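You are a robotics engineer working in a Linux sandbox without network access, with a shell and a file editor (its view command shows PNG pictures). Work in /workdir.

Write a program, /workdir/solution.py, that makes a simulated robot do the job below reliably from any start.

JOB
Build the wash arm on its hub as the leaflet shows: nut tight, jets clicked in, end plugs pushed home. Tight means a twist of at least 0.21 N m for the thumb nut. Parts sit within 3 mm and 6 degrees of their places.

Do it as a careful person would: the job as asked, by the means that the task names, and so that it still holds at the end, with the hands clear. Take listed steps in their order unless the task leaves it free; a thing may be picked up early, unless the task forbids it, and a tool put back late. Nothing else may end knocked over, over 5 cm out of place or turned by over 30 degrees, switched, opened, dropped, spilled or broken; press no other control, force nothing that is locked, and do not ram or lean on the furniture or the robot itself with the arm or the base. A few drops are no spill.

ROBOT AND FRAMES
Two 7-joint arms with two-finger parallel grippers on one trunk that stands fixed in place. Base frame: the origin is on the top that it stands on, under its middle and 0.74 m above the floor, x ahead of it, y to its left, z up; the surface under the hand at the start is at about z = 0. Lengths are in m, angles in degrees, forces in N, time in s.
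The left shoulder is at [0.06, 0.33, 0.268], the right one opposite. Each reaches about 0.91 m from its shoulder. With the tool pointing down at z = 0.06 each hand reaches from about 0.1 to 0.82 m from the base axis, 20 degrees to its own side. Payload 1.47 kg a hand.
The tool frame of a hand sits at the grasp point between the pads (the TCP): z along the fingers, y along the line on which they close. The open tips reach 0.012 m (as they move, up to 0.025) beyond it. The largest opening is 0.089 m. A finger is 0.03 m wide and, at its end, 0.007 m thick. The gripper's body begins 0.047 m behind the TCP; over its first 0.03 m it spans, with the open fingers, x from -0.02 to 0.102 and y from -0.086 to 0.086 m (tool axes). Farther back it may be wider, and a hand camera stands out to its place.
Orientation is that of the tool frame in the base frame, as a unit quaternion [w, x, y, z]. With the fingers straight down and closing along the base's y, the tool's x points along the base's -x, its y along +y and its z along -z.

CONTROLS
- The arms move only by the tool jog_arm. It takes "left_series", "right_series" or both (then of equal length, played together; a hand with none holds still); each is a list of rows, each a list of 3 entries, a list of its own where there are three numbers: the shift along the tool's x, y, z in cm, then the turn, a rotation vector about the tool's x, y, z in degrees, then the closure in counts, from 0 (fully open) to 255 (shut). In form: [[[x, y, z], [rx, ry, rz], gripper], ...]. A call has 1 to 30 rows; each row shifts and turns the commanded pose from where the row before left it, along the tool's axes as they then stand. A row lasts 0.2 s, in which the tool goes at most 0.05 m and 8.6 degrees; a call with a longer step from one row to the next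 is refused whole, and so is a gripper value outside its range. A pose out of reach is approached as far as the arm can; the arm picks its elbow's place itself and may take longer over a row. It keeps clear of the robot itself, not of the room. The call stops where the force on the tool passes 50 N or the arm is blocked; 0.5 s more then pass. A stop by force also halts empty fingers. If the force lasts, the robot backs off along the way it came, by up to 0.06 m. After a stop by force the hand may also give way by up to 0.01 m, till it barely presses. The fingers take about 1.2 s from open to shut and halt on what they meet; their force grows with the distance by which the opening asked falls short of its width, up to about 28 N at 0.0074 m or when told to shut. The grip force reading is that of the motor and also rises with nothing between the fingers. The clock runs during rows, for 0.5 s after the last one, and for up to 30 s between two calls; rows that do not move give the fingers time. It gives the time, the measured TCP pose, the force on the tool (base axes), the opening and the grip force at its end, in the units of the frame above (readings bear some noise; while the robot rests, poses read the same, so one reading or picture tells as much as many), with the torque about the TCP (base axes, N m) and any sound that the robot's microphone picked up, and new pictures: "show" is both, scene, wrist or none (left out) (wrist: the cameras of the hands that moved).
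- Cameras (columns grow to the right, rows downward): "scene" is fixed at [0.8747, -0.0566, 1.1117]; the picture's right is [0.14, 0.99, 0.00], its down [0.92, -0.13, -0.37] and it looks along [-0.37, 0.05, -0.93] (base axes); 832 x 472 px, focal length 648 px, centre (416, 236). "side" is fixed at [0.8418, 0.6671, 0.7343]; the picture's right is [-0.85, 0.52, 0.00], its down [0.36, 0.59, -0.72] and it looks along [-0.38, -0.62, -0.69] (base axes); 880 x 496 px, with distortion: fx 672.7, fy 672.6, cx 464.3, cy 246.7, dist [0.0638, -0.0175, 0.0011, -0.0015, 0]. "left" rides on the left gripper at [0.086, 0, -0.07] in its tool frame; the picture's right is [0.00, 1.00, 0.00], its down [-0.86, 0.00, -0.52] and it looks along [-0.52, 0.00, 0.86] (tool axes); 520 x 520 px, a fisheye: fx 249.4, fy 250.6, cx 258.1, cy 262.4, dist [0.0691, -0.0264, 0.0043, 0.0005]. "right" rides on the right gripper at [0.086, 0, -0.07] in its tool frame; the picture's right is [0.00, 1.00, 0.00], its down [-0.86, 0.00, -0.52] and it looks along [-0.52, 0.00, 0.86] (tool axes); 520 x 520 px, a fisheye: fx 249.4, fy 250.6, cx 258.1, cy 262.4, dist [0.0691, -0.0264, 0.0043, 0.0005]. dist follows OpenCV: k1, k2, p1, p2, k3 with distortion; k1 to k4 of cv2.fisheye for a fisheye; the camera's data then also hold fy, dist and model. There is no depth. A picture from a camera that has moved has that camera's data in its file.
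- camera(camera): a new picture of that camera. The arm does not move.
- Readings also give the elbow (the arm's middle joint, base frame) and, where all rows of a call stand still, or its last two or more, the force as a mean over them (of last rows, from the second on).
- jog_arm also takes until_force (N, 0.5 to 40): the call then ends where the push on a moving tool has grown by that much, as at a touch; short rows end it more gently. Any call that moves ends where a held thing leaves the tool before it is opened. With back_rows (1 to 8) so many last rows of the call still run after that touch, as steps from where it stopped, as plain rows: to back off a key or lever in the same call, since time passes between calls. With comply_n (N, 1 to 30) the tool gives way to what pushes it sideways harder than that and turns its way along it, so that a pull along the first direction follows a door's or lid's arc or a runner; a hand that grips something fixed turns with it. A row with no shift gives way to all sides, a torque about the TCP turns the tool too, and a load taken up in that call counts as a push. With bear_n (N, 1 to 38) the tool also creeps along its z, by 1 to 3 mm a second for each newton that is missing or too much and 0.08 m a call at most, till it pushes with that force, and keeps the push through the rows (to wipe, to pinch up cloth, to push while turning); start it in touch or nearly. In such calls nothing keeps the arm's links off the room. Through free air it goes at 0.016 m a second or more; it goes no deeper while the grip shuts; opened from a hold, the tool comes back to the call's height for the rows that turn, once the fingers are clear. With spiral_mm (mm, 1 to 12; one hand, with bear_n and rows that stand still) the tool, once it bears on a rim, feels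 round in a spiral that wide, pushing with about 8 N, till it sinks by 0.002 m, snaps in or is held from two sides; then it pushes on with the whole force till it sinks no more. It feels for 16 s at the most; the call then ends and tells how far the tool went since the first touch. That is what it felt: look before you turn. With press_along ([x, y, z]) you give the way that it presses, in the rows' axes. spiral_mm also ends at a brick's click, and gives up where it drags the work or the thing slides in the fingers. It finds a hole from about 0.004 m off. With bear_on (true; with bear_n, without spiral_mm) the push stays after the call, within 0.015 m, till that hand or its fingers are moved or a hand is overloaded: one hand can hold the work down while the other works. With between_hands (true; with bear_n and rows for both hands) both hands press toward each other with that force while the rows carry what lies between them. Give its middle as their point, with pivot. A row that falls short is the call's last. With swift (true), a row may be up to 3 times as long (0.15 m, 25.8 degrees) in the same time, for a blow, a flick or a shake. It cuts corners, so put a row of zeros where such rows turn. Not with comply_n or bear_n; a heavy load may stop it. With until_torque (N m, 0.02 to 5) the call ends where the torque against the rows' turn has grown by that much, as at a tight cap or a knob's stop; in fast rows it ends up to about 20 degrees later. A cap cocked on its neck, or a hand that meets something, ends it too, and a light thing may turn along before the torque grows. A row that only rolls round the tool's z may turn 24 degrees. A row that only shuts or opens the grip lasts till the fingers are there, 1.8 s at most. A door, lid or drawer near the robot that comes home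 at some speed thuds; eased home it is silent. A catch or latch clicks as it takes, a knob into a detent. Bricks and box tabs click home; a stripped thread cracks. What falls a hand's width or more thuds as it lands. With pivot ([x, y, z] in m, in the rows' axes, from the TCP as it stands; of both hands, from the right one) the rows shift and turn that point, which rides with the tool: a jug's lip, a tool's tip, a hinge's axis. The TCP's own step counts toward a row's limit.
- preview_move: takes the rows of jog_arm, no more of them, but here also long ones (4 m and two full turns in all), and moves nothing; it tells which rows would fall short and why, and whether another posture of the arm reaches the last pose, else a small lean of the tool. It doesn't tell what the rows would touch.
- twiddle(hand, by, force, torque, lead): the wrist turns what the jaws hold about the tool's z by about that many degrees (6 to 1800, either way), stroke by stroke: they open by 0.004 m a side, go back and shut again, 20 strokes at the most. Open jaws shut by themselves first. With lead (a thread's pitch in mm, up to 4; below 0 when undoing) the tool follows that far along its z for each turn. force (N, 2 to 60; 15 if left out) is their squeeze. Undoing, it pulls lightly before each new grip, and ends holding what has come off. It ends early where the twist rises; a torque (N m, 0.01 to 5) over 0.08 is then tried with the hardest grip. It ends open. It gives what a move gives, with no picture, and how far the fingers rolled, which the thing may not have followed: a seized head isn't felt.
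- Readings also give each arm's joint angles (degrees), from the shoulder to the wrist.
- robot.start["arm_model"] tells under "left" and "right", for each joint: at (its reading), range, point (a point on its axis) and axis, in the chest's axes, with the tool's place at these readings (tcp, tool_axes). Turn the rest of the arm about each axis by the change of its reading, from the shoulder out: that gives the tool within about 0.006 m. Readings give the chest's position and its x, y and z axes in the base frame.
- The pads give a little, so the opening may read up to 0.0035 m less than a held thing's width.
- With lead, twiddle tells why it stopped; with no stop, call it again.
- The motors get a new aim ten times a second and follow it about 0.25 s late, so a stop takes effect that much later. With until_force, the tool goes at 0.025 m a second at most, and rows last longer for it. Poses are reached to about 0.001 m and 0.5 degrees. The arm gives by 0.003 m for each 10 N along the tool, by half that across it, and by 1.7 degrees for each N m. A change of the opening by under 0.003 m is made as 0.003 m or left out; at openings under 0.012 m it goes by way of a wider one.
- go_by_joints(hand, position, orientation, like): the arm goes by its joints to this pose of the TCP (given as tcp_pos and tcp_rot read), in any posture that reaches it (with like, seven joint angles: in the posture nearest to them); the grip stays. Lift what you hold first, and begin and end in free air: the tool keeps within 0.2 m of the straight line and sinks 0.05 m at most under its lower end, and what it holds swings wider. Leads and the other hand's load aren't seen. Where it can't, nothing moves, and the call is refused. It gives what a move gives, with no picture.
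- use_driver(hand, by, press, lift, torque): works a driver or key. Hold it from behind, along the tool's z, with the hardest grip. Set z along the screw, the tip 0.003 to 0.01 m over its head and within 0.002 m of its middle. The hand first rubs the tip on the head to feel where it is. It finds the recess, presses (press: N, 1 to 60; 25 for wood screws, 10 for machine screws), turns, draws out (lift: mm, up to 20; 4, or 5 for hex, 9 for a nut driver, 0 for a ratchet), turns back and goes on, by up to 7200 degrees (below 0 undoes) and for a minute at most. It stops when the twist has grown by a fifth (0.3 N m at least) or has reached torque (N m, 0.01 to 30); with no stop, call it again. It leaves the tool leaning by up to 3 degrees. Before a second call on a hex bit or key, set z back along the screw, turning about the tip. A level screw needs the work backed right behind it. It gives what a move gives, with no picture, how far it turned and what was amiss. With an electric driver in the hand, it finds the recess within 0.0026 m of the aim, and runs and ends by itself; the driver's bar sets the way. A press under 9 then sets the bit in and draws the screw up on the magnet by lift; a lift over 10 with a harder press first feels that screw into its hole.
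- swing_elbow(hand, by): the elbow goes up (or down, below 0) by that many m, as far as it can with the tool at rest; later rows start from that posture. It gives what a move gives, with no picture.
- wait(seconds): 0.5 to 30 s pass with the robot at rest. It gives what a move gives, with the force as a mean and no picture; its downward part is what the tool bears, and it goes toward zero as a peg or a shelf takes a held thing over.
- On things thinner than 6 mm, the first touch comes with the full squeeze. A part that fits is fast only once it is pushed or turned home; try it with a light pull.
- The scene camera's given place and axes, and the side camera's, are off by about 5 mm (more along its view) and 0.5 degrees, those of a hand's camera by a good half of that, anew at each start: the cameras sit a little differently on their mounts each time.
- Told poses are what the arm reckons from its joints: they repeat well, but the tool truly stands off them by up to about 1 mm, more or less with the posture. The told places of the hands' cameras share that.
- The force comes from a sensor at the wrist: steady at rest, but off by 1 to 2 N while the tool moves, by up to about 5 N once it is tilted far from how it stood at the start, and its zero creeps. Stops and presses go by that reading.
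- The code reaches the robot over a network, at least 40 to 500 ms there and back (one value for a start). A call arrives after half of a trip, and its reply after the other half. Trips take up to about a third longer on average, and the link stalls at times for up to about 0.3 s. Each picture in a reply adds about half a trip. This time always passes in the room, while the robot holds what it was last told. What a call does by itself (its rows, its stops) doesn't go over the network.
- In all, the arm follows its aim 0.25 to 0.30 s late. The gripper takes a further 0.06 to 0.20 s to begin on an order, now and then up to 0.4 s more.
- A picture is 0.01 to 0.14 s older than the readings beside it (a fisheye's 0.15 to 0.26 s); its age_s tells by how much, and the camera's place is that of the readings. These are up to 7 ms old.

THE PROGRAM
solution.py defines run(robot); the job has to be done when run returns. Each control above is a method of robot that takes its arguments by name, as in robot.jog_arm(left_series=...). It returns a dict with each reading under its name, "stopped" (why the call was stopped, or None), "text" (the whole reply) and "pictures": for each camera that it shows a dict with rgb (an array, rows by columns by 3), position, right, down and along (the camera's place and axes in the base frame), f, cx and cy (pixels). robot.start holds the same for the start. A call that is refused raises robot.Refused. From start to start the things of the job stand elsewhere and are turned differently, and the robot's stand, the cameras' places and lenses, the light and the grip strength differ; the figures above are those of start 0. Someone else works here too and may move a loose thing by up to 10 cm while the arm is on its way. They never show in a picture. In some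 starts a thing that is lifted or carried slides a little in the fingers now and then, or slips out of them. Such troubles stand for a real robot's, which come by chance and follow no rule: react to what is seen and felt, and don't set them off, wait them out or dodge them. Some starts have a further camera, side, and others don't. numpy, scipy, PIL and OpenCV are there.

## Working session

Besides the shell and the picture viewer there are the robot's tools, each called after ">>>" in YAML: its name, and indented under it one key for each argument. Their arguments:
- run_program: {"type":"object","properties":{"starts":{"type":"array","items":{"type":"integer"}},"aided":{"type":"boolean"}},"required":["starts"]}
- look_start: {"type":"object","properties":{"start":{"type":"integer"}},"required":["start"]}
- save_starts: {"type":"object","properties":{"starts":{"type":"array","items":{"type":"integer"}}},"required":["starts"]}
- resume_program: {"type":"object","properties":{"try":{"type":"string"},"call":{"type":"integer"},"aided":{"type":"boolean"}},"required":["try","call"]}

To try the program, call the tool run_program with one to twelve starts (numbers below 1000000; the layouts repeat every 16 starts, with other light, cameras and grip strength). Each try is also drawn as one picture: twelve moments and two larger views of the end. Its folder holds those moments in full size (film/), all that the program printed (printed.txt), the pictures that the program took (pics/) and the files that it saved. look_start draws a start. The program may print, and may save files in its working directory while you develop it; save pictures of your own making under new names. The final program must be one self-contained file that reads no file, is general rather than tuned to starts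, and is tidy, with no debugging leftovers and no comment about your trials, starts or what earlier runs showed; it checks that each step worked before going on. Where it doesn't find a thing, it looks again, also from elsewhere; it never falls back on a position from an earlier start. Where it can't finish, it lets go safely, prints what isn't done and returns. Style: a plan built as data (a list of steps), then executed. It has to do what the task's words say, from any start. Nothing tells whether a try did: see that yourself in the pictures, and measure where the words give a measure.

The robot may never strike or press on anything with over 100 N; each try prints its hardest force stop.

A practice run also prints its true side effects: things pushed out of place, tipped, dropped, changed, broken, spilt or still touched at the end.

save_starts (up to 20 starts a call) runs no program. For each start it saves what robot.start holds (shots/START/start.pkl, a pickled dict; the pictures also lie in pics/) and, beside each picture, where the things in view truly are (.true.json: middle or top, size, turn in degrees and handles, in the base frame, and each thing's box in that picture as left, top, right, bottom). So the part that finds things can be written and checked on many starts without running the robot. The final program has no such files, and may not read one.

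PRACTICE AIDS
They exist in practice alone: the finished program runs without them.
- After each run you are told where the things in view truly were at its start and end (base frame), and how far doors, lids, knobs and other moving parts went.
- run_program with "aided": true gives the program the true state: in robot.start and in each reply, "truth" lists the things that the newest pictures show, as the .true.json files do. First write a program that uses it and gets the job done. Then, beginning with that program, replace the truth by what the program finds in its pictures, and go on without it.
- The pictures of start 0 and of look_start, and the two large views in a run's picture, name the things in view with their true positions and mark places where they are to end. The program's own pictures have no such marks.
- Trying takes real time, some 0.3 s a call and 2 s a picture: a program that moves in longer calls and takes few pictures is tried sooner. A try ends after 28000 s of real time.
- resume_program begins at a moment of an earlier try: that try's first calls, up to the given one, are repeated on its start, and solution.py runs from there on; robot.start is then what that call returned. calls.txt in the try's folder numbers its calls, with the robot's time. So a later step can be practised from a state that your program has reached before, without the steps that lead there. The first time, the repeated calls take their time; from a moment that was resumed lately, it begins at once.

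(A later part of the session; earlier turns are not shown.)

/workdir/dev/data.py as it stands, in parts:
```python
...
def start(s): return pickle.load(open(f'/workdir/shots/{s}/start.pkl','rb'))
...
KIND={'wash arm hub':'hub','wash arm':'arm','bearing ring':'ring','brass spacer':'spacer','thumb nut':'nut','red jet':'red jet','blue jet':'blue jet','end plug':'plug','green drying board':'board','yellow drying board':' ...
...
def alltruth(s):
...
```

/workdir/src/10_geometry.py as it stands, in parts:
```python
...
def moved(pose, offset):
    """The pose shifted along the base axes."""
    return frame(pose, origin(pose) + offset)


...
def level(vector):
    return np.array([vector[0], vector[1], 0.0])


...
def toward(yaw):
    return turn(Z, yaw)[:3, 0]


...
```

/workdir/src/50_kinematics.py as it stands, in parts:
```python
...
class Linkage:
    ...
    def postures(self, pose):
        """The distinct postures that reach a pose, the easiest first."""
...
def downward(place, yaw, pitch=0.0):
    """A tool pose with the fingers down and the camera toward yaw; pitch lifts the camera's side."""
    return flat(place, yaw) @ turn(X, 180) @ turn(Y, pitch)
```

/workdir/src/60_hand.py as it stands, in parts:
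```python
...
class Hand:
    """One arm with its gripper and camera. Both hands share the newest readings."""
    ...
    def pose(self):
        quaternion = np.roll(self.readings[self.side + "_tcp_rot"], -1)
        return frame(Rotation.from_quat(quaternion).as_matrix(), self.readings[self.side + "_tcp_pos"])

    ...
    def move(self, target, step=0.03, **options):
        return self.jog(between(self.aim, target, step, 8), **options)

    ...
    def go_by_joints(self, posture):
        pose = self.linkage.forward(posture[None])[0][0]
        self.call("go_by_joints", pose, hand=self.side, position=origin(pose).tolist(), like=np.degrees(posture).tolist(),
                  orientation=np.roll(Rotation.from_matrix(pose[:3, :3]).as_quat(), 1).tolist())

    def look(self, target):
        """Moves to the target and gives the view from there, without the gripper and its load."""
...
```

```bash
cd /workdir; cat src/30_camera.py src/40_finding.py
```

```text
# ---------------------------------------------------------------- the gripper and its camera

FULL_OPENING = 0.0888
FINGER_HALF_WIDTH = 0.015
NOMINAL_MOUNT = frame(np.array([(0, 1, 0), (-0.8562, 0, -0.5167), (-0.5167, 0, 0.8562)]).T, (0.086, 0, -0.07))

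# Edges of an open finger that its own camera sees against the table (tool frame, mm).
FINGER_OUTLINE = [((15, 51.7, 8), (15, 51.7, -4)), ((15, 52.64, -9), (15, 52.74, -25)),
                  ((15, 46.3, 10.05), (15, 50.2, 10.1)), ((10, 44.4, 10.55), (-10, 44.4, 10.5)),
                  ((-14.72, 44.4, 5), (-14.82, 44.4, -19))]


def tip_reach(opening):
    """How far the finger tips stand beyond the TCP."""
    return np.interp(opening / MM, (0, 16, 33, 43, 54, 66, 78, 89), (24.4, 25.2, 24.8, 23.9, 22.3, 19.7, 16.3, 12.2)) * MM


@lru_cache(maxsize=None)
def gripper_shapes(opening_mm):
    """The fingers with their links and the palm, and the rest of the hand with its camera."""
    def block(lower, upper):
        return np.add(lower, upper) / 2, np.abs(np.subtract(upper, lower)) / 2

    half, tip = opening_mm / 2, tip_reach(opening_mm * MM) / MM
    finger = [((-15, half, tip - 36), (15, half + 7.5, tip)), ((-12, half, tip - 56), (12, half + 22, tip - 34)),
              ((-15, half / 3, -60), (15, half + 42, tip - 50))]
    front = [np.multiply(corners, (1, side, 1)) for corners in finger for side in (-1, 1)]
    front.append(((-22, -52, -77), (22, 52, -47)))
    back = [((-34, -52, -150), (34, 52, -77)), ((-40, -50, -280), (40, 56, -150)), ((-54, -18, -127), (-28, 18, -83)),
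            ((30, -10, -125), (90, 10, -85)), ((76, -18, -100), (116, 18, -62))]
    return (Shape(boxes=[block(*corners) for corners in front], spacing=4),
            Shape(boxes=[block(*corners) for corners in back], spacing=12))


def gripper(tool, opening):
    return [Thing("gripper", tool, shape=shape) for shape in gripper_shapes(round(opening / MM))]


def ramp(value, start, end):
    return np.clip((value - start) / (end - start), 0, 1)


def sample(image, pixels):
    """The image's values at a two-dimensional array of pixel positions."""
    pixels = pixels.astype(np.float32)
    return cv2.remap(image, pixels[..., 0], pixels[..., 1], cv2.INTER_LINEAR)


# Each rule takes how red and how blue a pixel is beside green, how grey it is, and how light.
USUAL_CAST = (0.04, -0.09)
COLOURS = {
    "red jet": lambda red, blue, grey, light: ramp(red + 0.5 * blue, 0.2, 0.5),
    "blue jet": lambda red, blue, grey, light: ramp(blue - 0.4 * red, 0.15, 0.45),
    "board": lambda red, blue, grey, light: ramp(-red, 0.08, 0.25) * ramp(blue, 0.1, 0),
    "plug": lambda red, blue, grey, light: grey * ramp(light, -0.1, -0.6),
    **dict.fromkeys(("spacer", "rest"), lambda red, blue, grey, light: ramp(-blue, 0.35, 0.6) * ramp(red, -0.35, -0.15)),
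    "tray": lambda red, blue, grey, light: np.maximum(grey * ramp(light, -0.5, 0), ramp(blue, 0.1, 0.3)),
    **dict.fromkeys(("ring", "leaflet"), lambda red, blue, grey, light: grey * ramp(light, -0.25, 0.15)),
    **dict.fromkeys(("nut", "hub", "arm"), lambda red, blue, grey, light: grey),
}


class View:
    """A picture with the pose and lens of its camera."""

    def __init__(self, picture, pose=None):
        told = frame(np.array([picture["right"], picture["down"], picture["along"]]).T, picture["position"])
        self.pose = told if pose is None else pose
        self.fisheye = picture.get("model") == "fisheye"
        self.focal = np.array([picture["f"], picture.get("fy", picture["f"])])
        self.centre = np.array([picture["cx"], picture["cy"]])
        self.lens = np.r_[picture.get("dist", ()), np.zeros(5)]
        self.image = cv2.GaussianBlur(np.asarray(picture["rgb"], np.float32) / 255, (0, 0), 0.7)
        self.usable = np.zeros(self.image.shape[:2], np.float32)
        self.usable[3:-3, 3:-3] = 1
        if self.fisheye:
            rows, columns = np.indices(self.usable.shape)
            self.usable *= np.hypot(columns - self.centre[0], rows - self.centre[1]) < 1.06 * self.focal[0]
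        self.likenesses = {}

    @property
    def eye(self):
        return origin(self.pose)

    def project(self, points):
        local = apply(inverse(self.pose), points)
        k = self.lens
        if self.fisheye:
            radial = np.hypot(local[..., 0], local[..., 1]) + 1e-12
            angle = np.minimum(np.arctan2(radial, local[..., 2]), 1.6)
            bent = angle * np.polyval((k[3], k[2], k[1], k[0], 1), angle ** 2)
            return local[..., :2] * (bent / radial)[..., None] * self.focal + self.centre
        x, y = np.moveaxis(np.clip(local[..., :2] / np.maximum(local[..., 2:], 1e-6), -1.2, 1.2), -1, 0)
        square = x * x + y * y
        scale = np.polyval((k[4], k[1], k[0], 1), square)
        bent = np.stack([x * scale + 2 * k[2] * x * y + k[3] * (square + 2 * x * x),
                         y * scale + 2 * k[3] * x * y + k[2] * (square + 2 * y * y)], -1)
        return bent * self.focal + self.centre

    def sees(self, points):
        return sample(self.usable, self.project(np.reshape(points, (1, -1, 3))))[0] > 0.99

    def mask(self, hulls):
        """Leaves out what lies behind convex solids, each given by its corners."""
        covered = np.zeros(self.usable.shape, np.uint8)
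        for corners in hulls:
            pixels = self.project((corners[:, None] + corners).reshape(-1, 3) / 2)
            cv2.fillConvexPoly(covered, cv2.convexHull(np.round(pixels).astype(np.int32)), 1)
        self.usable[cv2.dilate(covered, np.ones((5, 5), np.uint8)) > 0] = 0

    def likeness(self, kind):
        """How well each pixel's colour suits a kind of thing, from 0 to 1."""
        if kind not in self.likenesses:
            tones = np.log(self.image + 0.04)
            chroma = tones[..., ::2] - tones[..., 1:2]
            light = tones.max(-1)
            lit, cast = chroma[light > -1.5][::7], np.array(USUAL_CAST)
            for _ in range(4):
                cast = np.vstack([cast, lit[length(lit - cast) < 0.09]]).mean(0)
            chroma -= cast
            light -= np.percentile(light[self.usable > 0][::7], 70)
            suits = COLOURS[kind](chroma[..., 0], chroma[..., 1], ramp(length(chroma), 0.2, 0.09), light)
            self.likenesses[kind] = suits.astype(np.float32)
        return self.likenesses[kind]

    def tones(self, kind):
        """The picture with its shade brightened, and the likeness to a kind as a fourth layer."""
        return np.dstack([np.sqrt(self.image + 0.03), 0.15 * self.likeness(kind)])

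    def normals(self, points, tangents):
        """Pixels of edge points, the edges' normals there, and how little they are foreshortened."""
        pixels = self.project(points)
        along = unit(self.project(points + 0.1 * MM * tangents) - pixels)
        return pixels, along[:, ::-1] * (1, -1), length(np.cross(tangents, unit(points - self.eye)))


def seek_edges(image, pixels, normals, reach):
    """Offset along each normal to the likeliest edge within reach, and its clearness from 0 to 1."""
    offsets = np.arange(-reach - 1, reach + 1.01, 0.5)
    profile = sample(image, pixels[:, None] + offsets[:, None] * normals[:, None])
    slope = length(profile[:, 2:] - profile[:, :-2])
    before, middle, after = slope[:, :-2], slope[:, 1:-1], slope[:, 2:]
    offsets = offsets[2:-2]
    merit = (middle >= before) * (middle > after) * middle / (middle + 0.06) * np.exp(-(offsets / reach) ** 2)
    best = (np.arange(len(pixels)), merit.argmax(1))
    before, middle, after = before[best], middle[best], after[best]
    fraction = np.clip((after - before) / (2 * (2 * middle - before - after) + 1e-9), -0.5, 0.5)
    return offsets[best[1]] + 0.5 * fraction, (merit[best] > 0) * middle ** 2 / (middle ** 2 + 0.025 ** 2)


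def solve_twist(slopes, offsets, weights, drift, slack, tolerance):
    """The twist that best explains the offsets, outliers aside, held to the start within slack."""
    twist, stiffness = np.zeros(6), 1 / np.square(slack)
    for _ in range(4):
        trust = weights / (1 + ((offsets - slopes @ twist) / tolerance) ** 2) ** 2
        twist = np.linalg.solve(slopes.T @ (trust[:, None] * slopes) + np.diag(stiffness),
                                slopes.T @ (trust * offsets) - stiffness * drift)
    return twist


def calibrate_mount(pictures):
    """The camera's true pose in the tool frame, from the open fingers, and how well they fit."""
    ends = np.array([np.multiply(edge, (1, side, 1)) for edge in FINGER_OUTLINE for side in (-1, 1)]) * MM
    points = np.vstack([np.linspace(start, end, 8) for start, end in ends])
    tangents = np.repeat(unit(ends[:, 1] - ends[:, 0]), 8, axis=0)
    views = [View(picture, NOMINAL_MOUNT) for picture in pictures]
    lens = views[0]
    image = np.median([view.image for view in views], axis=0).astype(np.float32)
    finger = ramp(image.max(-1), 0.32, 0.16).astype(np.float32)
    gradient = np.dstack(np.gradient(cv2.GaussianBlur(finger, (0, 0), 1.5))[::-1])
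    normals = lens.normals(points, tangents)[1]
    trials = np.mgrid[-10:10.1, -10:10.1, -16:16.1:2].reshape(3, -1).T * MM @ NOMINAL_MOUNT[:3, :3].T
    contrast = np.abs((sample(gradient, lens.project(points - trials[:, None])) * normals).sum(-1))
    mount = moved(NOMINAL_MOUNT, trials[contrast.mean(1).argmax()])
    for reach in (4, 3, 2, 2):
        lens.pose = mount
        pixels, normals, _ = lens.normals(points, tangents)
        offsets, weights = seek_edges(image, pixels, normals, reach)
        slopes = []
        for step in 1e-5 * np.eye(6):
            lens.pose = nudged(mount, step)
            slopes.append(((lens.project(points) - pixels) * normals).sum(-1) / 1e-5)
        mount = nudged(mount, solve_twist(np.transpose(slopes), offsets, 2 * weights, twist_between(NOMINAL_MOUNT, mount),
                                          [4 * MM] * 3 + [0.003] * 3, reach / 2))
    return mount, np.mean(weights * (np.abs(offsets) < 0.8))


# ---------------------------------------------------------------- finding things

VIVID = ("spacer", "board", "rest") + JETS


class Chart:
    """What a view shows round a point, laid out on the level plane through that point."""

    def __init__(self, view, kind, centre, half_size, cell):
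        self.eye, self.cell = view.eye, cell
        count = int(half_size / cell)
        self.corner = centre - count * cell * (X + Y)
        rows, columns = np.indices((2 * count + 1,) * 2)[..., None] * cell
        pixels = view.project(self.corner + columns * X + rows * Y)
        self.usable = sample(view.usable, pixels)
        tones = sample(view.tones(kind), pixels)
        tones[..., :3] += 1.5 * (tones[..., :3] - tones[..., :3].mean(-1, keepdims=True))
        down, right = np.gradient(tones, axis=(0, 1))
        moments = np.dstack([(right ** 2 - down ** 2).sum(-1), 2 * (right * down).sum(-1)])
        direction = cv2.GaussianBlur(moments / (length(moments)[..., None] + (0.022 if kind in SMALL_PARTS else 0.008) ** 2), (0, 0), 0.8)
        likeness = sample(view.likeness(kind), pixels) - 0.5
        self.layers = (np.dstack([direction, likeness]) * self.usable[..., None]).astype(np.float32)

    def cells(self, points):
        rays = points - self.eye
        on_plane = self.eye + rays * (self.corner[2] - self.eye[2]) / rays[..., 2:]
        return (on_plane - self.corner)[..., :2] / self.cell

    def template(self, thing):
        """Weights for the layers that favour the thing's edges and colour, and their first cell."""
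        hulls = [self.cells(hull) for hull in thing.hulls()]
        first = np.floor(np.vstack(hulls).min(0)) - 5
        body = np.zeros(np.ceil(np.vstack(hulls).max(0) + 6 - first).astype(int)[::-1], np.float32)
        for hull in hulls:
            cv2.fillConvexPoly(body, cv2.convexHull(np.round(16 * (hull - first)).astype(np.int32)), 1, shift=4)
        halo = cv2.dilate(body, np.ones((7, 7))) - body
        body = cv2.blur(body, (3, 3)) ** 2 * body
        points, tangents = thing.edges(self.eye)
        cells = self.cells(points)
        right, down = unit(self.cells(points + 0.1 * MM * tangents) - cells).T
        direction = np.zeros(body.shape + (2,))
        np.add.at(direction, tuple(np.round(cells - first).astype(int).T[::-1]),
                  np.c_[down ** 2 - right ** 2, -2 * right * down] / len(cells))
        colour = (body / body.sum() - halo / halo.sum()) * (1.2 if thing.kind in VIVID else 0.4)
        return np.dstack([direction / 2, colour]).astype(np.float32), first

    def match(self, thing, offsets):
        """How well the thing suits the picture when it is shifted by each of the offsets."""
        weights, first = self.template(thing)
        rows, columns = weights.shape[:2]
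        padded = cv2.copyMakeBorder(self.layers, rows // 2, rows // 2, columns // 2, columns // 2, cv2.BORDER_CONSTANT)
        scores = cv2.matchTemplate(padded, weights, cv2.TM_CCORR)
        places = first + (columns // 2, rows // 2) + self.cells(thing.place + offsets) - self.cells(thing.place)
        return sample(scores, places[None])[0]


def grid(half_size, step):
    line = np.arange(-int(half_size / step), int(half_size / step) + 1) * step
    return np.array([(x, y, 0) for x in line for y in line])


def ground(points, supports, inset=0.0):
    """The height of the table, or of what lies flat on it, under each point."""
    height = np.zeros(np.shape(points)[:-1])
    for support in supports:
        within = support.distance(points * (1, 1, 0) + (support.place[2] + 5 * MM) * Z) < -inset
        height = np.maximum(height, within * TOPS[support.kind])
    return height


def settled(thing, offsets, supports):
    """The level offsets, each with the rise or fall that brings the thing to rest there."""
    if thing.kind not in SMALL_PARTS:
        return offsets
    points = apply(thing.pose, thing.shape.points[::3]) + offsets[:, None]
    floor = ground(points, supports, inset=2.5 * MM)
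    rise = (floor - points[..., 2]).max(1)
    if thing.shape is JET and tilt(thing.pose) < 1:
        rise -= JET_STEM * (floor.min(1) == TOPS["board"])
    return offsets + rise[:, None] * Z


def fit(thing, views, slack, blockers=(), reaches=(4, 3, 2, 1.5)):
    """The thing moved, within slack, until its edges lie on those in the views."""
    start, images = thing.pose, [view.tones(thing.kind) for view in views]
    for reach in reaches:
        slopes, offsets, weights, shares = [], [], [], []
        for view, image in zip(views, images):
            points, tangents = thing.edges(view.eye)
            shown = view.sees(points)
            for blocker in blockers:
                shown &= ~blocker.hides(points + 2 * MM * unit(view.eye - points), view.eye)
            if shown.sum() < 5:
                continue
            points, tangents = points[shown], tangents[shown]
            pixels, normals, share = view.normals(points, tangents)
            offset, clearness = seek_edges(image, pixels, normals, reach)
            pull = np.stack([((view.project(points + 1e-5 * axis) - pixels) * normals).sum(-1) / 1e-5 for axis in (X, Y, Z)], -1)
            slopes.append(np.c_[pull, np.cross(points - thing.place, pull)])
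            offsets.append(offset)
            weights.append(clearness * share)
            shares.append(share)
        if not slopes:
            return Thing(thing.kind, start, 0.0, thing.shape)
        slopes, offsets, weights, shares = map(np.concatenate, (slopes, offsets, weights, shares))
        twist = solve_twist(slopes, offsets, weights, twist_between(start, thing.pose), slack, reach / 1.5)
        thing = thing.at(nudged(thing.pose, twist))
    thing.score = weights @ np.exp(-(offsets - slopes @ twist) ** 2) / shares.sum()
    return thing


def attitudes(kind):
    """The ways in which a thing of this kind may be turned where it lies."""
    def round_about(first, step, period=360):
        return [turn(Z, yaw) @ first for yaw in np.arange(0, period, step)]

    if kind == "plug":
        return ([pose for angle in (60, 90, 120) for pose in round_about(turn(Y, angle), 15)]
                + round_about(turn(X, 90), 15) + round_about(turn(Y, 180), 15, 180))
    if kind in SMALL_PARTS:
        tilts = {"ring": (15, 35, 60, 85), "spacer": (15, 35, 60, 85), "nut": (18, 42, 65, 90, 120, 150)}.get(kind, (65, 90))
        upright = [np.eye(4)] if kind in ("ring", "spacer") else [np.eye(4), turn(Y, 180)]
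        return upright + [pose for angle in tilts for pose in round_about(turn(Y, angle), 20 if 40 < angle < 140 else 36)]
    if kind == "leaflet":
        return round_about(turn(Z, -45) @ turn(Y, 60), 3, 90)
    return [np.eye(4)] if kind == "hub" else round_about(turn(Z, -90), 3, 180)


def search(kind, near, spread, views, supports=()):
    """The best match for a thing of this kind within a square round a point."""
    shape = SHAPES[kind]
    small = kind in SMALL_PARTS
    views = [view for view in views if view.sees(near + grid(spread, spread)).any() and unit(view.eye - near)[2] > 0.4]
    if not views:
        return Thing(kind, flat(near))
    cell = max(0.7 * MM if small else shape.radius / 60, 0.9 * min(length(view.eye - near) / view.focal[0] for view in views))
    charts = [Chart(view, kind, near, spread + 1.3 * shape.radius + 0.01, cell) for view in views]
    offsets = grid(spread, 1.5 * cell)
    guesses = []
    for attitude in attitudes(kind):
        guess = Thing(kind, frame(attitude, near))
        shifts = settled(guess, offsets, supports)
        scores = np.mean([chart.match(guess, shifts) for chart in charts], axis=0)
        guesses.append(Thing(kind, moved(guess.pose, shifts[scores.argmax()]), scores.max()))
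    guesses.sort(key=lambda guess: -guess.score)
    slack = [3 * MM, 3 * MM, 0.6 * MM] + [0.2] * 3 if small else [5 * MM, 5 * MM, 0.01 * MM, 1e-5, 1e-5, 0.05]
    fits = [fit(guess, views, slack, supports) for guess in guesses[:6 if small else 1]]
    for found in fits:
        found.edge = found.score
        found.coarse = np.mean([chart.match(found, np.zeros((1, 3)))[0] for chart in charts])
        found.score += found.coarse - 0.15 * ramp(abs(settled(found, np.zeros((1, 3)), supports)[0, 2]), 1.5 * MM, 5 * MM)
    return max(fits, key=lambda found: found.score)


def spots(kind, centre, half_size, views, count):
    """The likeliest places for a small part in a square of the table."""
    offsets = grid(half_size, 4 * MM)
    side = round(len(offsets) ** 0.5)
    heat, seen = 0, 0.7
    for view in views:
        chart = Chart(view, kind, centre, half_size + 0.03, 2 * MM)
        below = Thing(kind, flat(level(view.eye) + centre * Z))
        scores = chart.match(below, offsets + centre - below.place).reshape(side, side)
        weight = view.sees(centre + offsets) * unit(view.eye - centre - offsets)[:, 2] ** 2
        heat, seen = heat + weight * cv2.dilate(scores, np.ones((3, 3))).ravel(), seen + weight
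    heat = heat / seen
    places = []
    for _ in range(count):
        places.append(centre + offsets[heat.argmax()])
        heat[length(centre + offsets - places[-1]) < 1.2 * SHAPES[kind].radius] = -np.inf
    return places


def find_parts(counts, centre, half_size, views, supports):
    """The small parts in a square of the table: of each kind as many as counted, if they show."""
    candidates = []
    for kind, count in counts.items():
        for spot in spots(kind, level(centre) + 16 * MM * Z, half_size, views, count + (2 if kind in VIVID else 5)):
            best = sorted((view for view in views if view.sees(spot)), key=lambda view: -unit(view.eye - spot)[2])
            candidates.append(search(kind, spot, 0.012, best[:3], supports))
    parts = []
    for found in sorted(candidates, key=lambda found: -found.score / LEAST_SCORE[found.kind]):
        wanted = sum(part.kind == found.kind for part in parts) < counts[found.kind]
        if wanted and is_sure(found) and clearance([found], parts) > -3 * MM:
            parts.append(found)
    return parts


LEAST_SCORE = {"ring": 0.95, "spacer": 1.3, "nut": 0.7, "plug": 0.75, "red jet": 1.2, "blue jet": 1.2,
               "hub": 0.6, "arm": 0.8, "board": 1.2, "rest": 0.9, "tray": 0.3, "leaflet": 0.3}


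def is_sure(thing):
    return thing.score > LEAST_SCORE[thing.kind]
```

```bash
cd /workdir; cat src/50_kinematics.py src/60_hand.py; cat dev/build.sh dev/data.py dev/xlib.py; cat dev/x3.py
```

```text
# ---------------------------------------------------------------- an arm's joints

class Linkage:
    """The kinematics of one arm. Postures are arrays of seven joint angles in radians."""

    def __init__(self, start, side):
        model = start["arm_model"][side]
        chest = frame(np.transpose(start["chest axes"]), start["chest position"])
        self.rest = np.radians(model["at"])
        self.points = apply(chest, model["point"])
        self.axes = unit(np.array(model["axis"]) @ chest[:3, :3].T)
        self.tool = chest @ frame(Rotation.from_matrix(np.transpose(model["tool_axes"])).as_matrix(), model["tcp"])
        self.lower, self.upper = np.radians(np.add(model["range"], (8, -8))).T
        self.lower[3] = np.radians(40)
        self.shoulder = self.points[0]

    def forward(self, postures):
        """For each posture the tool's pose, and a point and an axis of each joint."""
        carried = np.tile(np.eye(4), (len(postures), 1, 1))
        points, axes = [], []
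        for angle, point, axis in zip((postures - self.rest).T, self.points, self.axes):
            points.append(carried[:, :3, :3] @ point + origin(carried))
            axes.append(carried[:, :3, :3] @ axis)
            joint = np.tile(np.eye(4), (len(postures), 1, 1))
            joint[:, :3, :3] = Rotation.from_rotvec(angle[:, None] * axis).as_matrix()
            joint[:, :3, 3] = point - joint[:, :3, :3] @ point
            carried = carried @ joint
        return carried @ self.tool, np.stack(points, 1), np.stack(axes, 1)

    def solve(self, pose, postures, ease=0.0, rounds=12):
        """Each posture led to the pose, easing toward an upright elbow; and which of them got there."""
        for remaining in reversed(range(rounds)):
            tools, points, axes = self.forward(postures)
            spin = Rotation.from_matrix(pose[:3, :3] @ tools[:, :3, :3].transpose(0, 2, 1)).as_rotvec()
            error = np.c_[origin(pose) - origin(tools), 0.2 * spin]
            slopes = np.concatenate([np.cross(axes, origin(tools)[:, None] - points), 0.2 * axes], -1)
            drift = -ease * (remaining > 5) * postures * (0, 0, 1, 0, 0.05, 0, 0.03)
            wanted = error - np.einsum("nji,nj->ni", slopes, drift)
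            gram = slopes.transpose(0, 2, 1) @ slopes + 1e-4 * np.eye(6)
            step = drift + (slopes @ np.linalg.solve(gram, wanted[..., None]))[..., 0]
            step /= np.maximum(1, np.abs(step).max(1, keepdims=True) / 0.5)
            postures = np.clip(postures + step, self.lower, self.upper)
        return postures, length(error) < 0.5 * MM

    def postures(self, pose):
        """The distinct postures that reach a pose, the easiest first."""
        if length(apply(pose, -0.247 * Z) - self.shoulder) > 0.72:
            return np.zeros((0, 7))
        swing = heading(apply(pose, -0.247 * Z) - self.shoulder) * self.axes[0, 2]
        seeds = [(swing, 10, 0, 80, roll, bend, spin)
                 for roll, bend in ((0, 70), (0, -50), (90, 80), (-90, 80), (90, -60), (-90, -60)) for spin in (-110, 0, 110)]
        postures, reached = self.solve(pose, np.radians(seeds), ease=0.3, rounds=28)
        postures = postures[reached]
        postures = postures[np.unique(np.round(2 * postures), axis=0, return_index=True)[1]]
        return postures[np.argsort(self.strain(postures))]

    def strain(self, postures):
        """Grows as joints near the ends of their travel."""
        return (((2 * postures - self.lower - self.upper) / (self.upper - self.lower)) ** 4).sum(-1)

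    def balls(self, postures):
        """Centres of balls of LINK_RADIUS that hold the links from the shoulder to the wrist."""
        _, points, axes = self.forward(postures)
        shoulder, _, bend, elbow, wrist, _, flange = points.transpose(1, 0, 2)
        forearm = wrist + 0.7 * axes[:, 4] * ((elbow - wrist) * axes[:, 4]).sum(-1, keepdims=True)
        balls = [*np.linspace(shoulder, bend, 6), elbow, *np.linspace(forearm, wrist, 5), flange]
        balls += [points[:, joint] + side * bulge * axes[:, joint] for joint, bulge in ((3, 0.06), (5, 0.035)) for side in (-1, 1)]
        return np.stack(balls, 1)


LINK_RADIUS = 0.06


def downward(place, yaw, pitch=0.0):
    """A tool pose with the fingers down and the camera toward yaw; pitch lifts the camera's side."""
    return flat(place, yaw) @ turn(X, 180) @ turn(Y, pitch)


# ---------------------------------------------------------------- moving a hand

class Setback(Exception):
    """Something did not go as planned; looking again and trying anew may mend it."""


class Hand:
    """One arm with its gripper and camera. Both hands share the newest readings."""

    def __init__(self, robot, readings, side):
        self.robot, self.readings, self.side = robot, readings, side
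        self.linkage = Linkage(robot.start, side)
        self.mount = NOMINAL_MOUNT
        self.closure = 0
        self.picture = robot.start["pictures"].get(side)
        self.load = None
        self.aim = self.pose

    @property
    def pose(self):
        quaternion = np.roll(self.readings[self.side + "_tcp_rot"], -1)
        return frame(Rotation.from_quat(quaternion).as_matrix(), self.readings[self.side + "_tcp_pos"])

    @property
    def posture(self):
        return np.radians(self.readings[self.side + "_joint angles"])

    @property
    def force(self):
        return np.array(self.readings[self.side + "_force"])

    @property
    def opening(self):
        return self.readings[self.side + "_grip_width"]

    def call(self, control, end=None, may_stop=False, **arguments):
        reply = getattr(self.robot, control)(**arguments)
        self.readings.update(reply)
        self.aim = self.pose if reply["stopped"] or end is None else end
        if self.load and self.opening < 5 * MM:
            kind, self.load = self.load.kind, None
            raise Setback(f"the {kind} slipped out of the fingers")
        if reply["stopped"] and not may_stop:
            raise Setback(reply["stopped"])
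        return reply

    def rows(self, poses):
        steps = [inverse(start) @ end for start, end in zip([self.aim] + poses, poses)]
        return [[(100 * origin(step)).tolist(), Rotation.from_matrix(step[:3, :3]).as_rotvec(degrees=True).tolist(),
                 self.closure] for step in steps]

    def jog(self, poses, **options):
        if len(poses) > 30:
            self.jog(poses[:-30])
        return self.call("jog_arm", poses[-1], **{self.side + "_series": self.rows(poses[-30:])}, **options)

    def move(self, target, step=0.03, **options):
        return self.jog(between(self.aim, target, step, 8), **options)

    def trim(self):
        """In free air, brings the record of the commanded pose to within the arm's play of the true one."""
        play = np.repeat([0.55 * MM, 0.005], 3)
        self.aim = nudged(self.pose, np.clip(twist_between(self.pose, self.aim), -play, play))

    def feel(self, target, force, step=4 * MM):
        """Moves gently toward the target and tells whether a push of that force stopped it."""
        step = max(step, length(origin(target) - origin(self.aim)) / 28)
        return bool(self.move(target, step, until_force=force, may_stop=True)["stopped"])

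    def steady_force(self):
        self.jog([self.aim] * 2)
        return self.force

    def open_to(self, opening):
        self.load = None
        self.closure = int(np.clip(round(255 * (1 - opening / FULL_OPENING)), 0, 255))
        self.jog([self.aim])

    def go_by_joints(self, posture):
        pose = self.linkage.forward(posture[None])[0][0]
        self.call("go_by_joints", pose, hand=self.side, position=origin(pose).tolist(), like=np.degrees(posture).tolist(),
                  orientation=np.roll(Rotation.from_matrix(pose[:3, :3]).as_quat(), 1).tolist())

    def look(self, target):
        """Moves to the target and gives the view from there, without the gripper and its load."""
        self.picture = self.jog(between(self.aim, target, 0.03, 8) + [target] * 2, show="wrist")["pictures"][self.side]
        self.trim()
        view = View(self.picture)
        axes = Rotation.from_matrix(view.pose[:3, :3] @ NOMINAL_MOUNT[:3, :3].T).as_matrix()
        tool = frame(axes, origin(self.pose))
        view.pose = tool @ self.mount
        view.mask(gripper(tool, self.opening)[0].hulls())
        if self.load:
            view.mask(self.load.at(tool @ self.load.pose).hulls())
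        return view


#!/bin/sh
cd /workdir; cat src/[0-9]*.py $@ > solution.py
import glob,os,pickle,sys,time,json
for _f in sorted(glob.glob('/workdir/src/[0-9]*.py')): exec(compile(open(_f).read(),_f,'exec'))
np.set_printoptions(precision=2,suppress=True,linewidth=170)
def rundir(s): return glob.glob(f'/workdir/runs/00[89]_start{s}')[0]
def raw(s,n): return pickle.load(open(f'{rundir(s)}/shot_{n}.pkl','rb'))
def names(s,pre): return sorted(f.split('shot_')[1][:-4] for f in glob.glob(f'{rundir(s)}/shot_{pre}*.pkl'))
def start(s): return pickle.load(open(f'/workdir/shots/{s}/start.pkl','rb'))
def toolpose(d):
    R=np.array([d['right'],d['down'],d['along']]).T@NOMINAL_MOUNT[:3,:3].T
    return frame(Rotation.from_matrix(R).as_matrix(),d['read'][d['cam']+'_tcp_pos'])
_m={}
def mount(s,h):
    if (s,h) not in _m: _m[s,h]=calibrate_mount([raw(s,n) for n in names(s,'hub'+h[0])])[0]
    return _m[s,h]
def view(s,n):
    d=raw(s,n)
    if d['cam'] in('scene','side'): v=View(d)
    else:
        T=toolpose(d); v=View(d,T@mount(s,d['cam'])); v.mask(gripper(T,d['read'][d['cam']+'_grip_width'])[0].hulls())
    v.truth=d['truth']; v.name=n; return v
KIND={'wash arm hub':'hub','wash arm':'arm','bearing ring':'ring','brass spacer':'spacer','thumb nut':'nut','red jet':'red jet','blue jet':'blue jet','end plug':'plug','green drying board':'board','yellow drying board':'rest','white serving board':'tray','wash arm leaflet':'leaflet'}
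def crop(v,things,size=240,pad=1.5,centre=None,label=''):
    t=things[0]; c=v.project(t.place if centre is None else centre); r=max(12,pad*t.shape.radius/length(t.place-v.eye)*v.focal[0]); k=size/(2*r)
    M=np.array([[k,0,size/2-k*c[0]],[0,k,size/2-k*c[1]]])
    im=np.ascontiguousarray((cv2.warpAffine(v.image*(0.6+0.4*v.usable[...,None]),M,(size,size),flags=cv2.INTER_CUBIC).clip(0,1)**0.8*255).astype(np.uint8)[...,::-1])
    for t in things:
        P,_=t.shape.edges(apply(inverse(t.pose),v.eye))
        for u in v.project(apply(t.pose,P))@M[:,:2].T+M[:,2]:
            if 0<=u[0]<size-1 and 0<=u[1]<size-1: im[int(u[1]+.5),int(u[0]+.5)]=(255,255,0)
    cv2.putText(im,label,(2,11),0,0.38,(0,255,255),1); return im
def sheet(ims,cols,f='/workdir/tmp/a.png'):
    ims=list(ims)
    while len(ims)%cols: ims.append(np.zeros_like(ims[0]))
    cv2.imwrite(f,np.vstack([np.hstack(ims[i:i+cols]) for i in range(0,len(ims),cols)]))
def truths(v,kinds=None):
    out=[]
    for t in (v.truth if hasattr(v,'truth') else v):
        k=KIND.get(t['name'])
        if not k or (kinds and k not in kinds): continue
        c=np.array(t['centre'],float)
        if k in('hub','board','rest','tray'): c[2]=0
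        th=Thing(k,flat(c,t['yaw']-(90 if k in('board','tray') else 0))); th.tilt=t['tilt']; th.yaw=t['yaw']; th.raw=t; out.append(th)
    return out
def alltruth(s):
    f=f'/workdir/tmp/truth{s%16}.pkl'
    if not os.path.exists(f):
        L=[]
        for p in sorted(glob.glob(f'/workdir/shots/{s%16}/pics/*.true.json'),key=lambda p:'scene' not in p):
            tr=json.load(open(p)); tr=[x for x in tr.values() if isinstance(x,list)][0]
            have={t['name'] for t in L}; L+=[t for t in tr if t['name'] not in have]
        for n in names(s%16,''):
            have={t['name'] for t in L}; L+=[t for t in raw(s%16,n)['truth'] if t['name'] not in have]
        pickle.dump(L,open(f,'wb'))
    return pickle.load(open(f,'rb'))
import time
np.set_printoptions(precision=1,suppress=True,linewidth=200)
def extra(r): return ' | '.join(l[:90] for l in r['text'].split('\n') if not l.startswith(('left','right','chest','clock')))
def TR(robot,*names): return [t for t in robot.camera(camera='scene')['truth'] if t['name'] in names]
def show(robot,*names): print('   TRUE',[(t['name'],t['centre'],t.get('yaw'),t.get('tilt')) for t in TR(robot,*names)])
def go(h,p):
    if origin(h.pose)[2]<.17: h.move(moved(h.aim,(.18-h.aim[2,3])*Z))
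    h.go_by_joints(h.linkage.postures(frame(p,[*origin(p)[:2],max(.18,p[2,3])]))[0]); h.move(p); h.trim()
def run(robot):
    rd=dict(robot.start)
    if 'arm_model' not in rd: print('no arm model'); return
    L,R=Hand(robot,rd,'left'),Hand(robot,rd,'right')
    go(R,downward([.4,-.5,.38],-30)); go(L,downward([.4,.55,.38],30))
    A=TR(robot,'wash arm')[0]; plugs=TR(robot,'end plug'); print(A,plugs); c=np.array(A['centre']); yaw=wrap(A['yaw'],180)
    for pl,out in zip(plugs,(yaw+180,yaw)):
        L.open_to(.045); g=downward(np.array(pl['centre'])+.024*toward(pl['yaw'])+.0165*Z,pl['yaw'])
        if not len(L.linkage.postures(g)): g=g@turn(Z,180)
        go(L,moved(g,.03*Z)); L.feel(g,8); L.open_to(0); print('w',L.opening); L.move(moved(g,.03*Z),.01)
        rel=heading(g[:3,0])-pl['yaw']; u=toward(out); at=lambda r: downward(c+(r+.024)*u+.0165*Z,out+rel)
        go(L,at(.197)); f0=L.steady_force()
        for r in np.arange(.191,.165,-.002):
            L.move(at(r)); F=L.force-f0; print(f'{r:.3f} r={(origin(L.pose)-c)@u-.024:.4f} z={L.pose[2,3]:.4f} F={F@u:.1f}',F,extra(rd))
            if F@u>5: break
        L.move(moved(L.aim,u*(F@u)/1500)); L.open_to(.045); L.move(moved(L.aim,.1*Z)); go(L,downward([.4,.45,.3],30)); show(robot,'wash arm','end plug','wash arm hub')
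    A=TR(robot,'wash arm')[0]; c=np.array(A['centre']); yaw=wrap(A['yaw'],180); u=toward(yaw)
    for h,sg in((L,1),(R,-1)):
        h.open_to(0); go(h,downward(c+sg*.228*u+.014*Z,yaw)); h.f0=h.steady_force(); h.u=sg*u
    for h in(L,R): h.feel(moved(h.aim,-.03*h.u),3,1.5*MM); print('touch',(origin(h.pose)-c)@h.u,(h.force-h.f0)@h.u)
    for i in range(24):
        F=[(h.force-h.f0)@h.u for h in(L,R)]
        if max(F)>40: break
        T=[moved(h.aim,-h.u*(2.5-np.clip((f-np.mean(F))/1.5,-2.5,2.5))*MM) for h,f in zip((L,R),F)]
        r=robot.jog_arm(left_series=L.rows([T[0]]),right_series=R.rows([T[1]])); rd.update(r); L.aim,R.aim=T
        print([(round((origin(h.pose)-c)@h.u/MM,1).item(),round((origin(h.pose)-c)@np.cross(Z,h.u)/MM,1).item(),round(h.pose[2,3]/MM,1).item(),round((h.force-h.f0)@h.u,1).item()) for h in(L,R)],extra(r))
    for i in range(3):
        T=[moved(h.aim,h.u*(((h.force-h.f0)@h.u)/1500+.003*i)) for h in(L,R)]
        rd.update(robot.jog_arm(left_series=L.rows([T[0]]),right_series=R.rows([T[1]]))); L.aim,R.aim=T
    go(R,downward([.4,-.5,.38],-30)); go(L,downward([.4,.55,.38],30)); show(robot,'wash arm','end plug','wash arm hub')
```

View /workdir/start0/pics/000_scene.png

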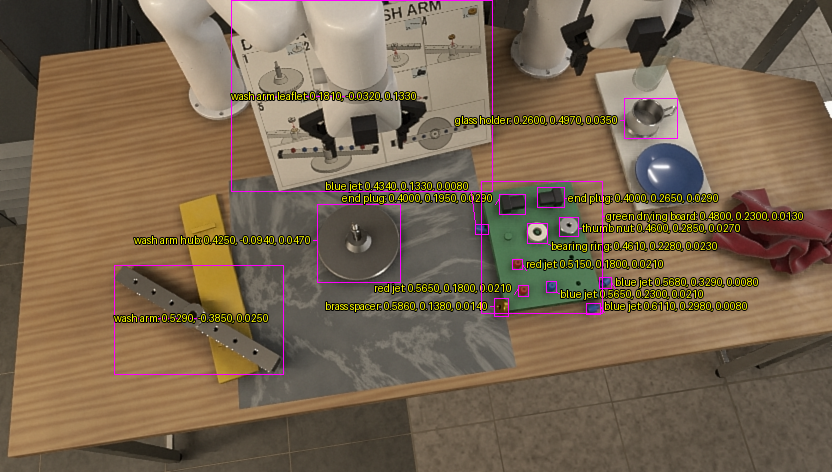

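```bash
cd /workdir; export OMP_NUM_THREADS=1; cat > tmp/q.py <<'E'
exec(open('/workdir/dev/data.py').read())
for s in (0,4,3):
    print(s,[(t['name'],t['centre'],t.get('size')) for t in alltruth(s) if t['name'] not in KIND])
print({t['name'] for s in range(16) for t in alltruth(s)})
st=start(0); print(st.keys()); print(st['arm_model']['left']['range'])
E
python3 tmp/q.py; ls runs/013_start4 runs/013_start4/pics | head -30; cat runs/013_start4/pics/$(ls runs/013_start4/pics | grep json | head -1) | head -c 600; grep -rh "heard" runs/00[67]*/printed.txt | head -3; du -sh runs; df -h . | tail -1; grep -h -i "twiddle" runs/005_start4/calls.txt | head; grep -i -A3 "roll" runs/005_start4/printed.txt | head -30
```

```text
0 [('glass holder', [0.26, 0.497, 0.035], [0.092, 0.068, 0.05]), ('blue saucer', [0.38, 0.5, 0.018], [0.13, 0.13, 0.016])]
4 [('glass holder', [0.26, 0.597, 0.035], [0.092, 0.068, 0.05]), ('blue saucer', [0.38, 0.6, 0.018], [0.13, 0.13, 0.016])]
3 [('blue saucer', [0.33, 0.05, 0.018], [0.13, 0.13, 0.016]), ('glass holder', [0.21, 0.047, 0.035], [0.092, 0.068, 0.05]), ('red napkin', [0.482, 0.227, 0.028], None)]
{'wash arm leaflet', 'bearing ring', 'blue jet', 'white serving board', 'blue saucer', 'red napkin', 'thumb nut', 'wash arm hub', 'green drying board', 'glass holder', 'yellow drying board', 'wash arm', 'red jet', 'end plug', 'brass spacer'}
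dict_keys(['stopped', 'text', 'clock', 'left_tcp_pos', 'left_tcp_rot', 'left_force', 'left_ft_torque', 'left_grip_width', 'left_finger_force', 'left_joint angles', 'left_elbow', 'right_tcp_pos', 'right_tcp_rot', 'right_force', 'right_ft_torque', 'right_grip_width', 'right_finger_force', 'right_joint angles', 'right_elbow', 'chest position', 'chest axes', 'pictures', 'arm_model'])
[[-175.0, 175.0], [-116.0, 118.0], [-175.0, 175.0], [-3.0, 181.0], [-175.0, 175.0], [-95.0, 178.0], [-175.0, 175.0]]
runs/013_start4:
calls.txt
film
film.png
pics
printed.txt
solution.py

runs/013_start4/pics:
104_left.json
104_left.png
110_scene.json
110_scene.png
111_scene.json
111_scene.png
131_scene.json
131_scene.png
153_scene.json
153_scene.png
154_scene.json
154_scene.png
194_scene.json
194_scene.png
{"position": [0.5992, -0.0348, 0.221], "right": [-0.644, -0.765, -0.0046], "down": [-0.6591, 0.5518, 0.511], "along": [-0.3884, 0.3321, -0.8596], "f": 249.4, "cx": 258.1, "cy": 262.4, "fy": 250.6, "dist": [0.0691, -0.0264, 0.0043, 0.0005], "model": "fisheye", "age_s": 0.199}bear 25 345.4 [0.5733, 0.0504, 0.0918] F [-3.7, 2.7, 24.8] T [0.05, 0.21, 0.0] w 0.0161 heard: snap
729M	runs
/dev/vda        252G  2.3G   79G   3% /
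69 170.8 s twiddle
72 238.5 s twiddle
75 264.3 s twiddle
78 277.4 s twiddle
twiddle 170.8 [0.5344, 0.0221, 0.1118] F [0.4, -0.4, 0.1] T [0.05, 0.08, 0.0] w 0.048 fingers rolled: 1080.0 | strokes: 7
   TRUE [('wash arm hub', [0.534, 0.023, 0.047], 169.0, 0), ('wash arm', [0.534, 0.023, 0.055], -140.0, 0), ('thumb nut', [0.534, 0.023, 0.092], 140.0, 0)]
[16.3, 26.4, 18.9, 103.3, -10.2, 51.7, -1.3]
twiddle 238.5 [0.5337, 0.0225, 0.1078] F [0.2, -0.2, 0.1] T [0.04, 0.05, 0.01] w 0.048 fingers rolled: 1080.0 | strokes: 7
   TRUE [('wash arm hub', [0.534, 0.023, 0.047], 169.0, 0), ('wash arm', [0.534, 0.023, 0.055], -140.0, 0), ('thumb nut', [0.534, 0.023, 0.089], 139.0, 0)]
[-5.8, 34.9, 46.4, 101.5, -30.2, 57.3, -168.8]
twiddle 264.3 [0.5337, 0.0225, 0.1081] F [0.1, -0.2, 0.2] T [0.02, 0.03, 0.01] w 0.048 fingers rolled: 52.0 | strokes: 2 | stopped: the twist at the wrist rose to the torque asked for
   TRUE [('wash arm hub', [0.534, 0.023, 0.047], 169.0, 0), ('wash arm', [0.534, 0.023, 0.055], -140.0, 0), ('thumb nut', [0.534, 0.023, 0.088], 119.0, 0)]
[20.6, 26.0, 14.1, 103.7, -8.3, 50.9, 0.1]
twiddle 277.4 [0.5339, 0.0224, 0.108] F [0.0, -0.4, -0.1] T [0.05, 0.01, 0.01] w 0.0449 fingers rolled: 1.0 | strokes: 2 | stopped: the twist at the wrist rose to the torque asked for
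   TRUE [('wash arm hub', [0.534, 0.023, 0.047], 169.0, 0), ('wash arm', [0.534, 0.023, 0.055], -140.0, 0), ('thumb nut', [0.534, 0.023, 0.088], 117.0, 0)]
[20.3, 26.0, 14.4, 103.7, -8.3, 50.9, -1.5]
{'stopped': 'the twist at the wrist rose to the torque asked for', 'clock': 277.4, 'chest position': [-0.0, -0.0001, 0.2681], 'chest axes': [[1.0, 0.0, 0.0], [0.0, 1.0, 0.0], [0.0, 0.0, 1.0]], 'fingers rolled': 1.0, 'strokes': 2, 'pictures': {}}
```

```bash
cd /workdir; cat dev/t_big.py; cat dev/t_survey.py; cat dev/t_arm.py; cat dev/mont.py
```

```text
exec(open('/workdir/dev/data.py').read())
H={'hub':0,'board':0,'rest':0,'tray':0,'arm':.025,'leaflet':.133}
ims=[]
for s in eval(sys.argv[2]):
    v=View(start(s)['pictures']['scene']); tr=alltruth(s)
    out=[];F=[]
    for k in sys.argv[1].split(','):
        t0=time.time()
        R=sorted([search(k,np.array([x,y,H[k]]),.13,[v]) for x in((.2,) if k in('leaflet','tray') else (.35,.6)) for y in np.arange(-.875,.7,.25)],key=lambda f:-f.score)
        t=(truths(tr,[k])+[Thing(k,np.eye(4))])[0]; f=R[0]; F.append(f)
        second=[r.score for r in R if length(r.place-f.place)>.06][0]
        out.append(f'{k} {((f.place-t.place)[:2]/MM).round()} {wrap(heading(f.pose[:3,1])-heading(t.pose[:3,1])+(90 if k=="leaflet" else 0),180)*(k!="hub"):.0f}d {f.score:.2f}/{second:.2f} {time.time()-t0:.0f}s')
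    print(s,' | '.join(out),flush=True)
exec(open('/workdir/dev/data.py').read())
C={'ring':1,'spacer':1,'nut':1,'plug':2,'red jet':2,'blue jet':4}
_s=search; LOG=[]
def search(*a,**k):
    r=_s(*a,**k); LOG.append(r); return r
for s in eval(sys.argv[1]):
    V=[view(s,'sv0'),view(s,'sv1')]; T=truths(V[0],SMALL_PARTS)+truths(V[1],SMALL_PARTS); sup=truths(alltruth(s),['board','hub']); b=[t for t in sup if t.kind=='board'][0]
    LOG.clear(); t0=time.time(); P=find_parts(C,b.place,.28,V,sup); out=[]
    for k in C:
        L=[f for f in LOG if f.kind==k]; good=[any(t.kind==k and length(t.place-f.place)<.005 for t in T) for f in L]
        out.append(f"{k[:4]} {sum(p.kind==k for p in P)} r{max([i for i,g in enumerate(good) if g][:C[k]]+[-1])} {min([f.score for f,g in zip(L,good) if g][:C[k]]+[9]):.2f}/{max([f.score for f,g in zip(L,good) if not g]+[0]):.2f}")
    bad=[p.kind for p in P if not any(t.kind==p.kind and length(t.place-p.place)<.005 for t in T)]
    print(s,' | '.join(out),f'{time.time()-t0:.0f}s',bad,flush=True)
exec(open('/workdir/dev/data.py').read())
ims=[];HO=[]
for s in range(16):
    V=[view(s,n) for n in names(s,'arm')]; t=[t for v in V for t in truths(v,['arm'])][0]
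    t0=time.time(); f=search('arm',t.place+[.03,-.02,0],.06,V); sc=f.score
    f=fit(f,V,[5*MM]*3+[.1]*3,reaches=(12,8,5,3,2,1.5))
    hole=Shape(cones=[(-.2,4,0,4)],spacing=1); r=[]
    for x in(-130,-89,-48,48,89,130):
        g=fit(Thing('arm',f.pose@shift(x*MM,0,.011),shape=hole),V,[2*MM,2*MM,.3*MM]+[1e-4]*3); r.append(apply(inverse(f.pose),g.place)/MM if g.score>.4 else [np.nan]*3)
    HO.append(r)
    print(s,(f.place-t.place)/MM,f'yaw {wrap(heading(f.pose[:3,0])-t.yaw,180):.1f} tilt {tilt(f.pose):.1f}/{t.tilt} search {sc:.2f} fit {f.score:.2f}',end=' | ')
    if s in(0,5,9): ims+=[crop(V[1],[f],size=500,pad=.55)]
    for h in 'lr':
        V=[view(s,n) for n in names(s,'hub'+h)]; tt=[t for v in V for t in truths(v,['hub'])]
        if not tt: continue
        t=tt[-1]; f=search('hub',t.place+[.03,-.02,0],.06,V); sc=f.score; f=fit(f,V,[5*MM]*3+[.003]*3)
        print(h,(f.place-t.place)/MM,f'{sc:.2f} {f.score:.2f}',end=' ')
        if s in(0,5,9) and h=='r': ims+=[crop(V[0],[f],size=500,pad=.85,centre=f.place+.035*Z)]
    print()
print(np.nanmedian(HO,0),np.nanstd(HO,0))
sheet(ims[::2]+ims[1::2],3)
import sys,cv2,numpy as np
# mont.py out cols scale x0 y0 x1 y1 files...
out=sys.argv[1]; cols=int(sys.argv[2]); sc=float(sys.argv[3]); x0,y0,x1,y1=map(int,sys.argv[4:8])
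ims=[]
for f in sys.argv[8:]:
    a=cv2.imread(f)[y0:y1,x0:x1]; b=np.zeros((y1-y0,x1-x0,3),np.uint8); b[:a.shape[0],:a.shape[1]]=a
    b=cv2.resize(b,None,fx=sc,fy=sc,interpolation=cv2.INTER_CUBIC if sc>=1 else cv2.INTER_AREA)
    cv2.putText(b,f.split('/')[-1][:-4],(2,12),0,0.4,(0,255,255),1); ims.append(b)
while len(ims)%cols: ims.append(np.zeros_like(ims[0]))
cv2.imwrite(out,np.vstack([np.hstack(ims[i:i+cols]) for i in range(0,len(ims),cols)]))
```

```bash
cd /workdir; cat > dev/x4.py <<'E'
import pickle
def run(robot):
    rd=dict(robot.start); H=[Hand(robot,rd,s) for s in('left','right')]; out=[]
    def rec(cam,pic,truth): out.append(dict(cam=cam,pic=pic,post=[h.posture for h in H],tool=[h.pose for h in H],truth=truth))
    def fixed():
        for c in('scene','side'):
            if c in robot.start['pictures']:
                r=robot.camera(camera=c); rec(c,r['pictures'][c],r.get('truth'))
    for h in H: h.move(moved(h.pose,max(0,.38-h.pose[2,3])*Z))
    for k,ang in enumerate((-18,10,45)):
        for h in H:
            yaw=ang*np.sign(h.linkage.shoulder[1]); p=downward(level(h.linkage.shoulder)+.38*toward(yaw)+.38*Z,yaw)
            h.go_by_joints(h.linkage.postures(p)[0]); h.look(p); rec(h.side,h.picture,rd.get('truth'))
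        if k!=1: fixed()
    pickle.dump(out,open('tour.pkl','wb'))
E
dev/build.sh dev/x4.py
```

```text
(no output)
```

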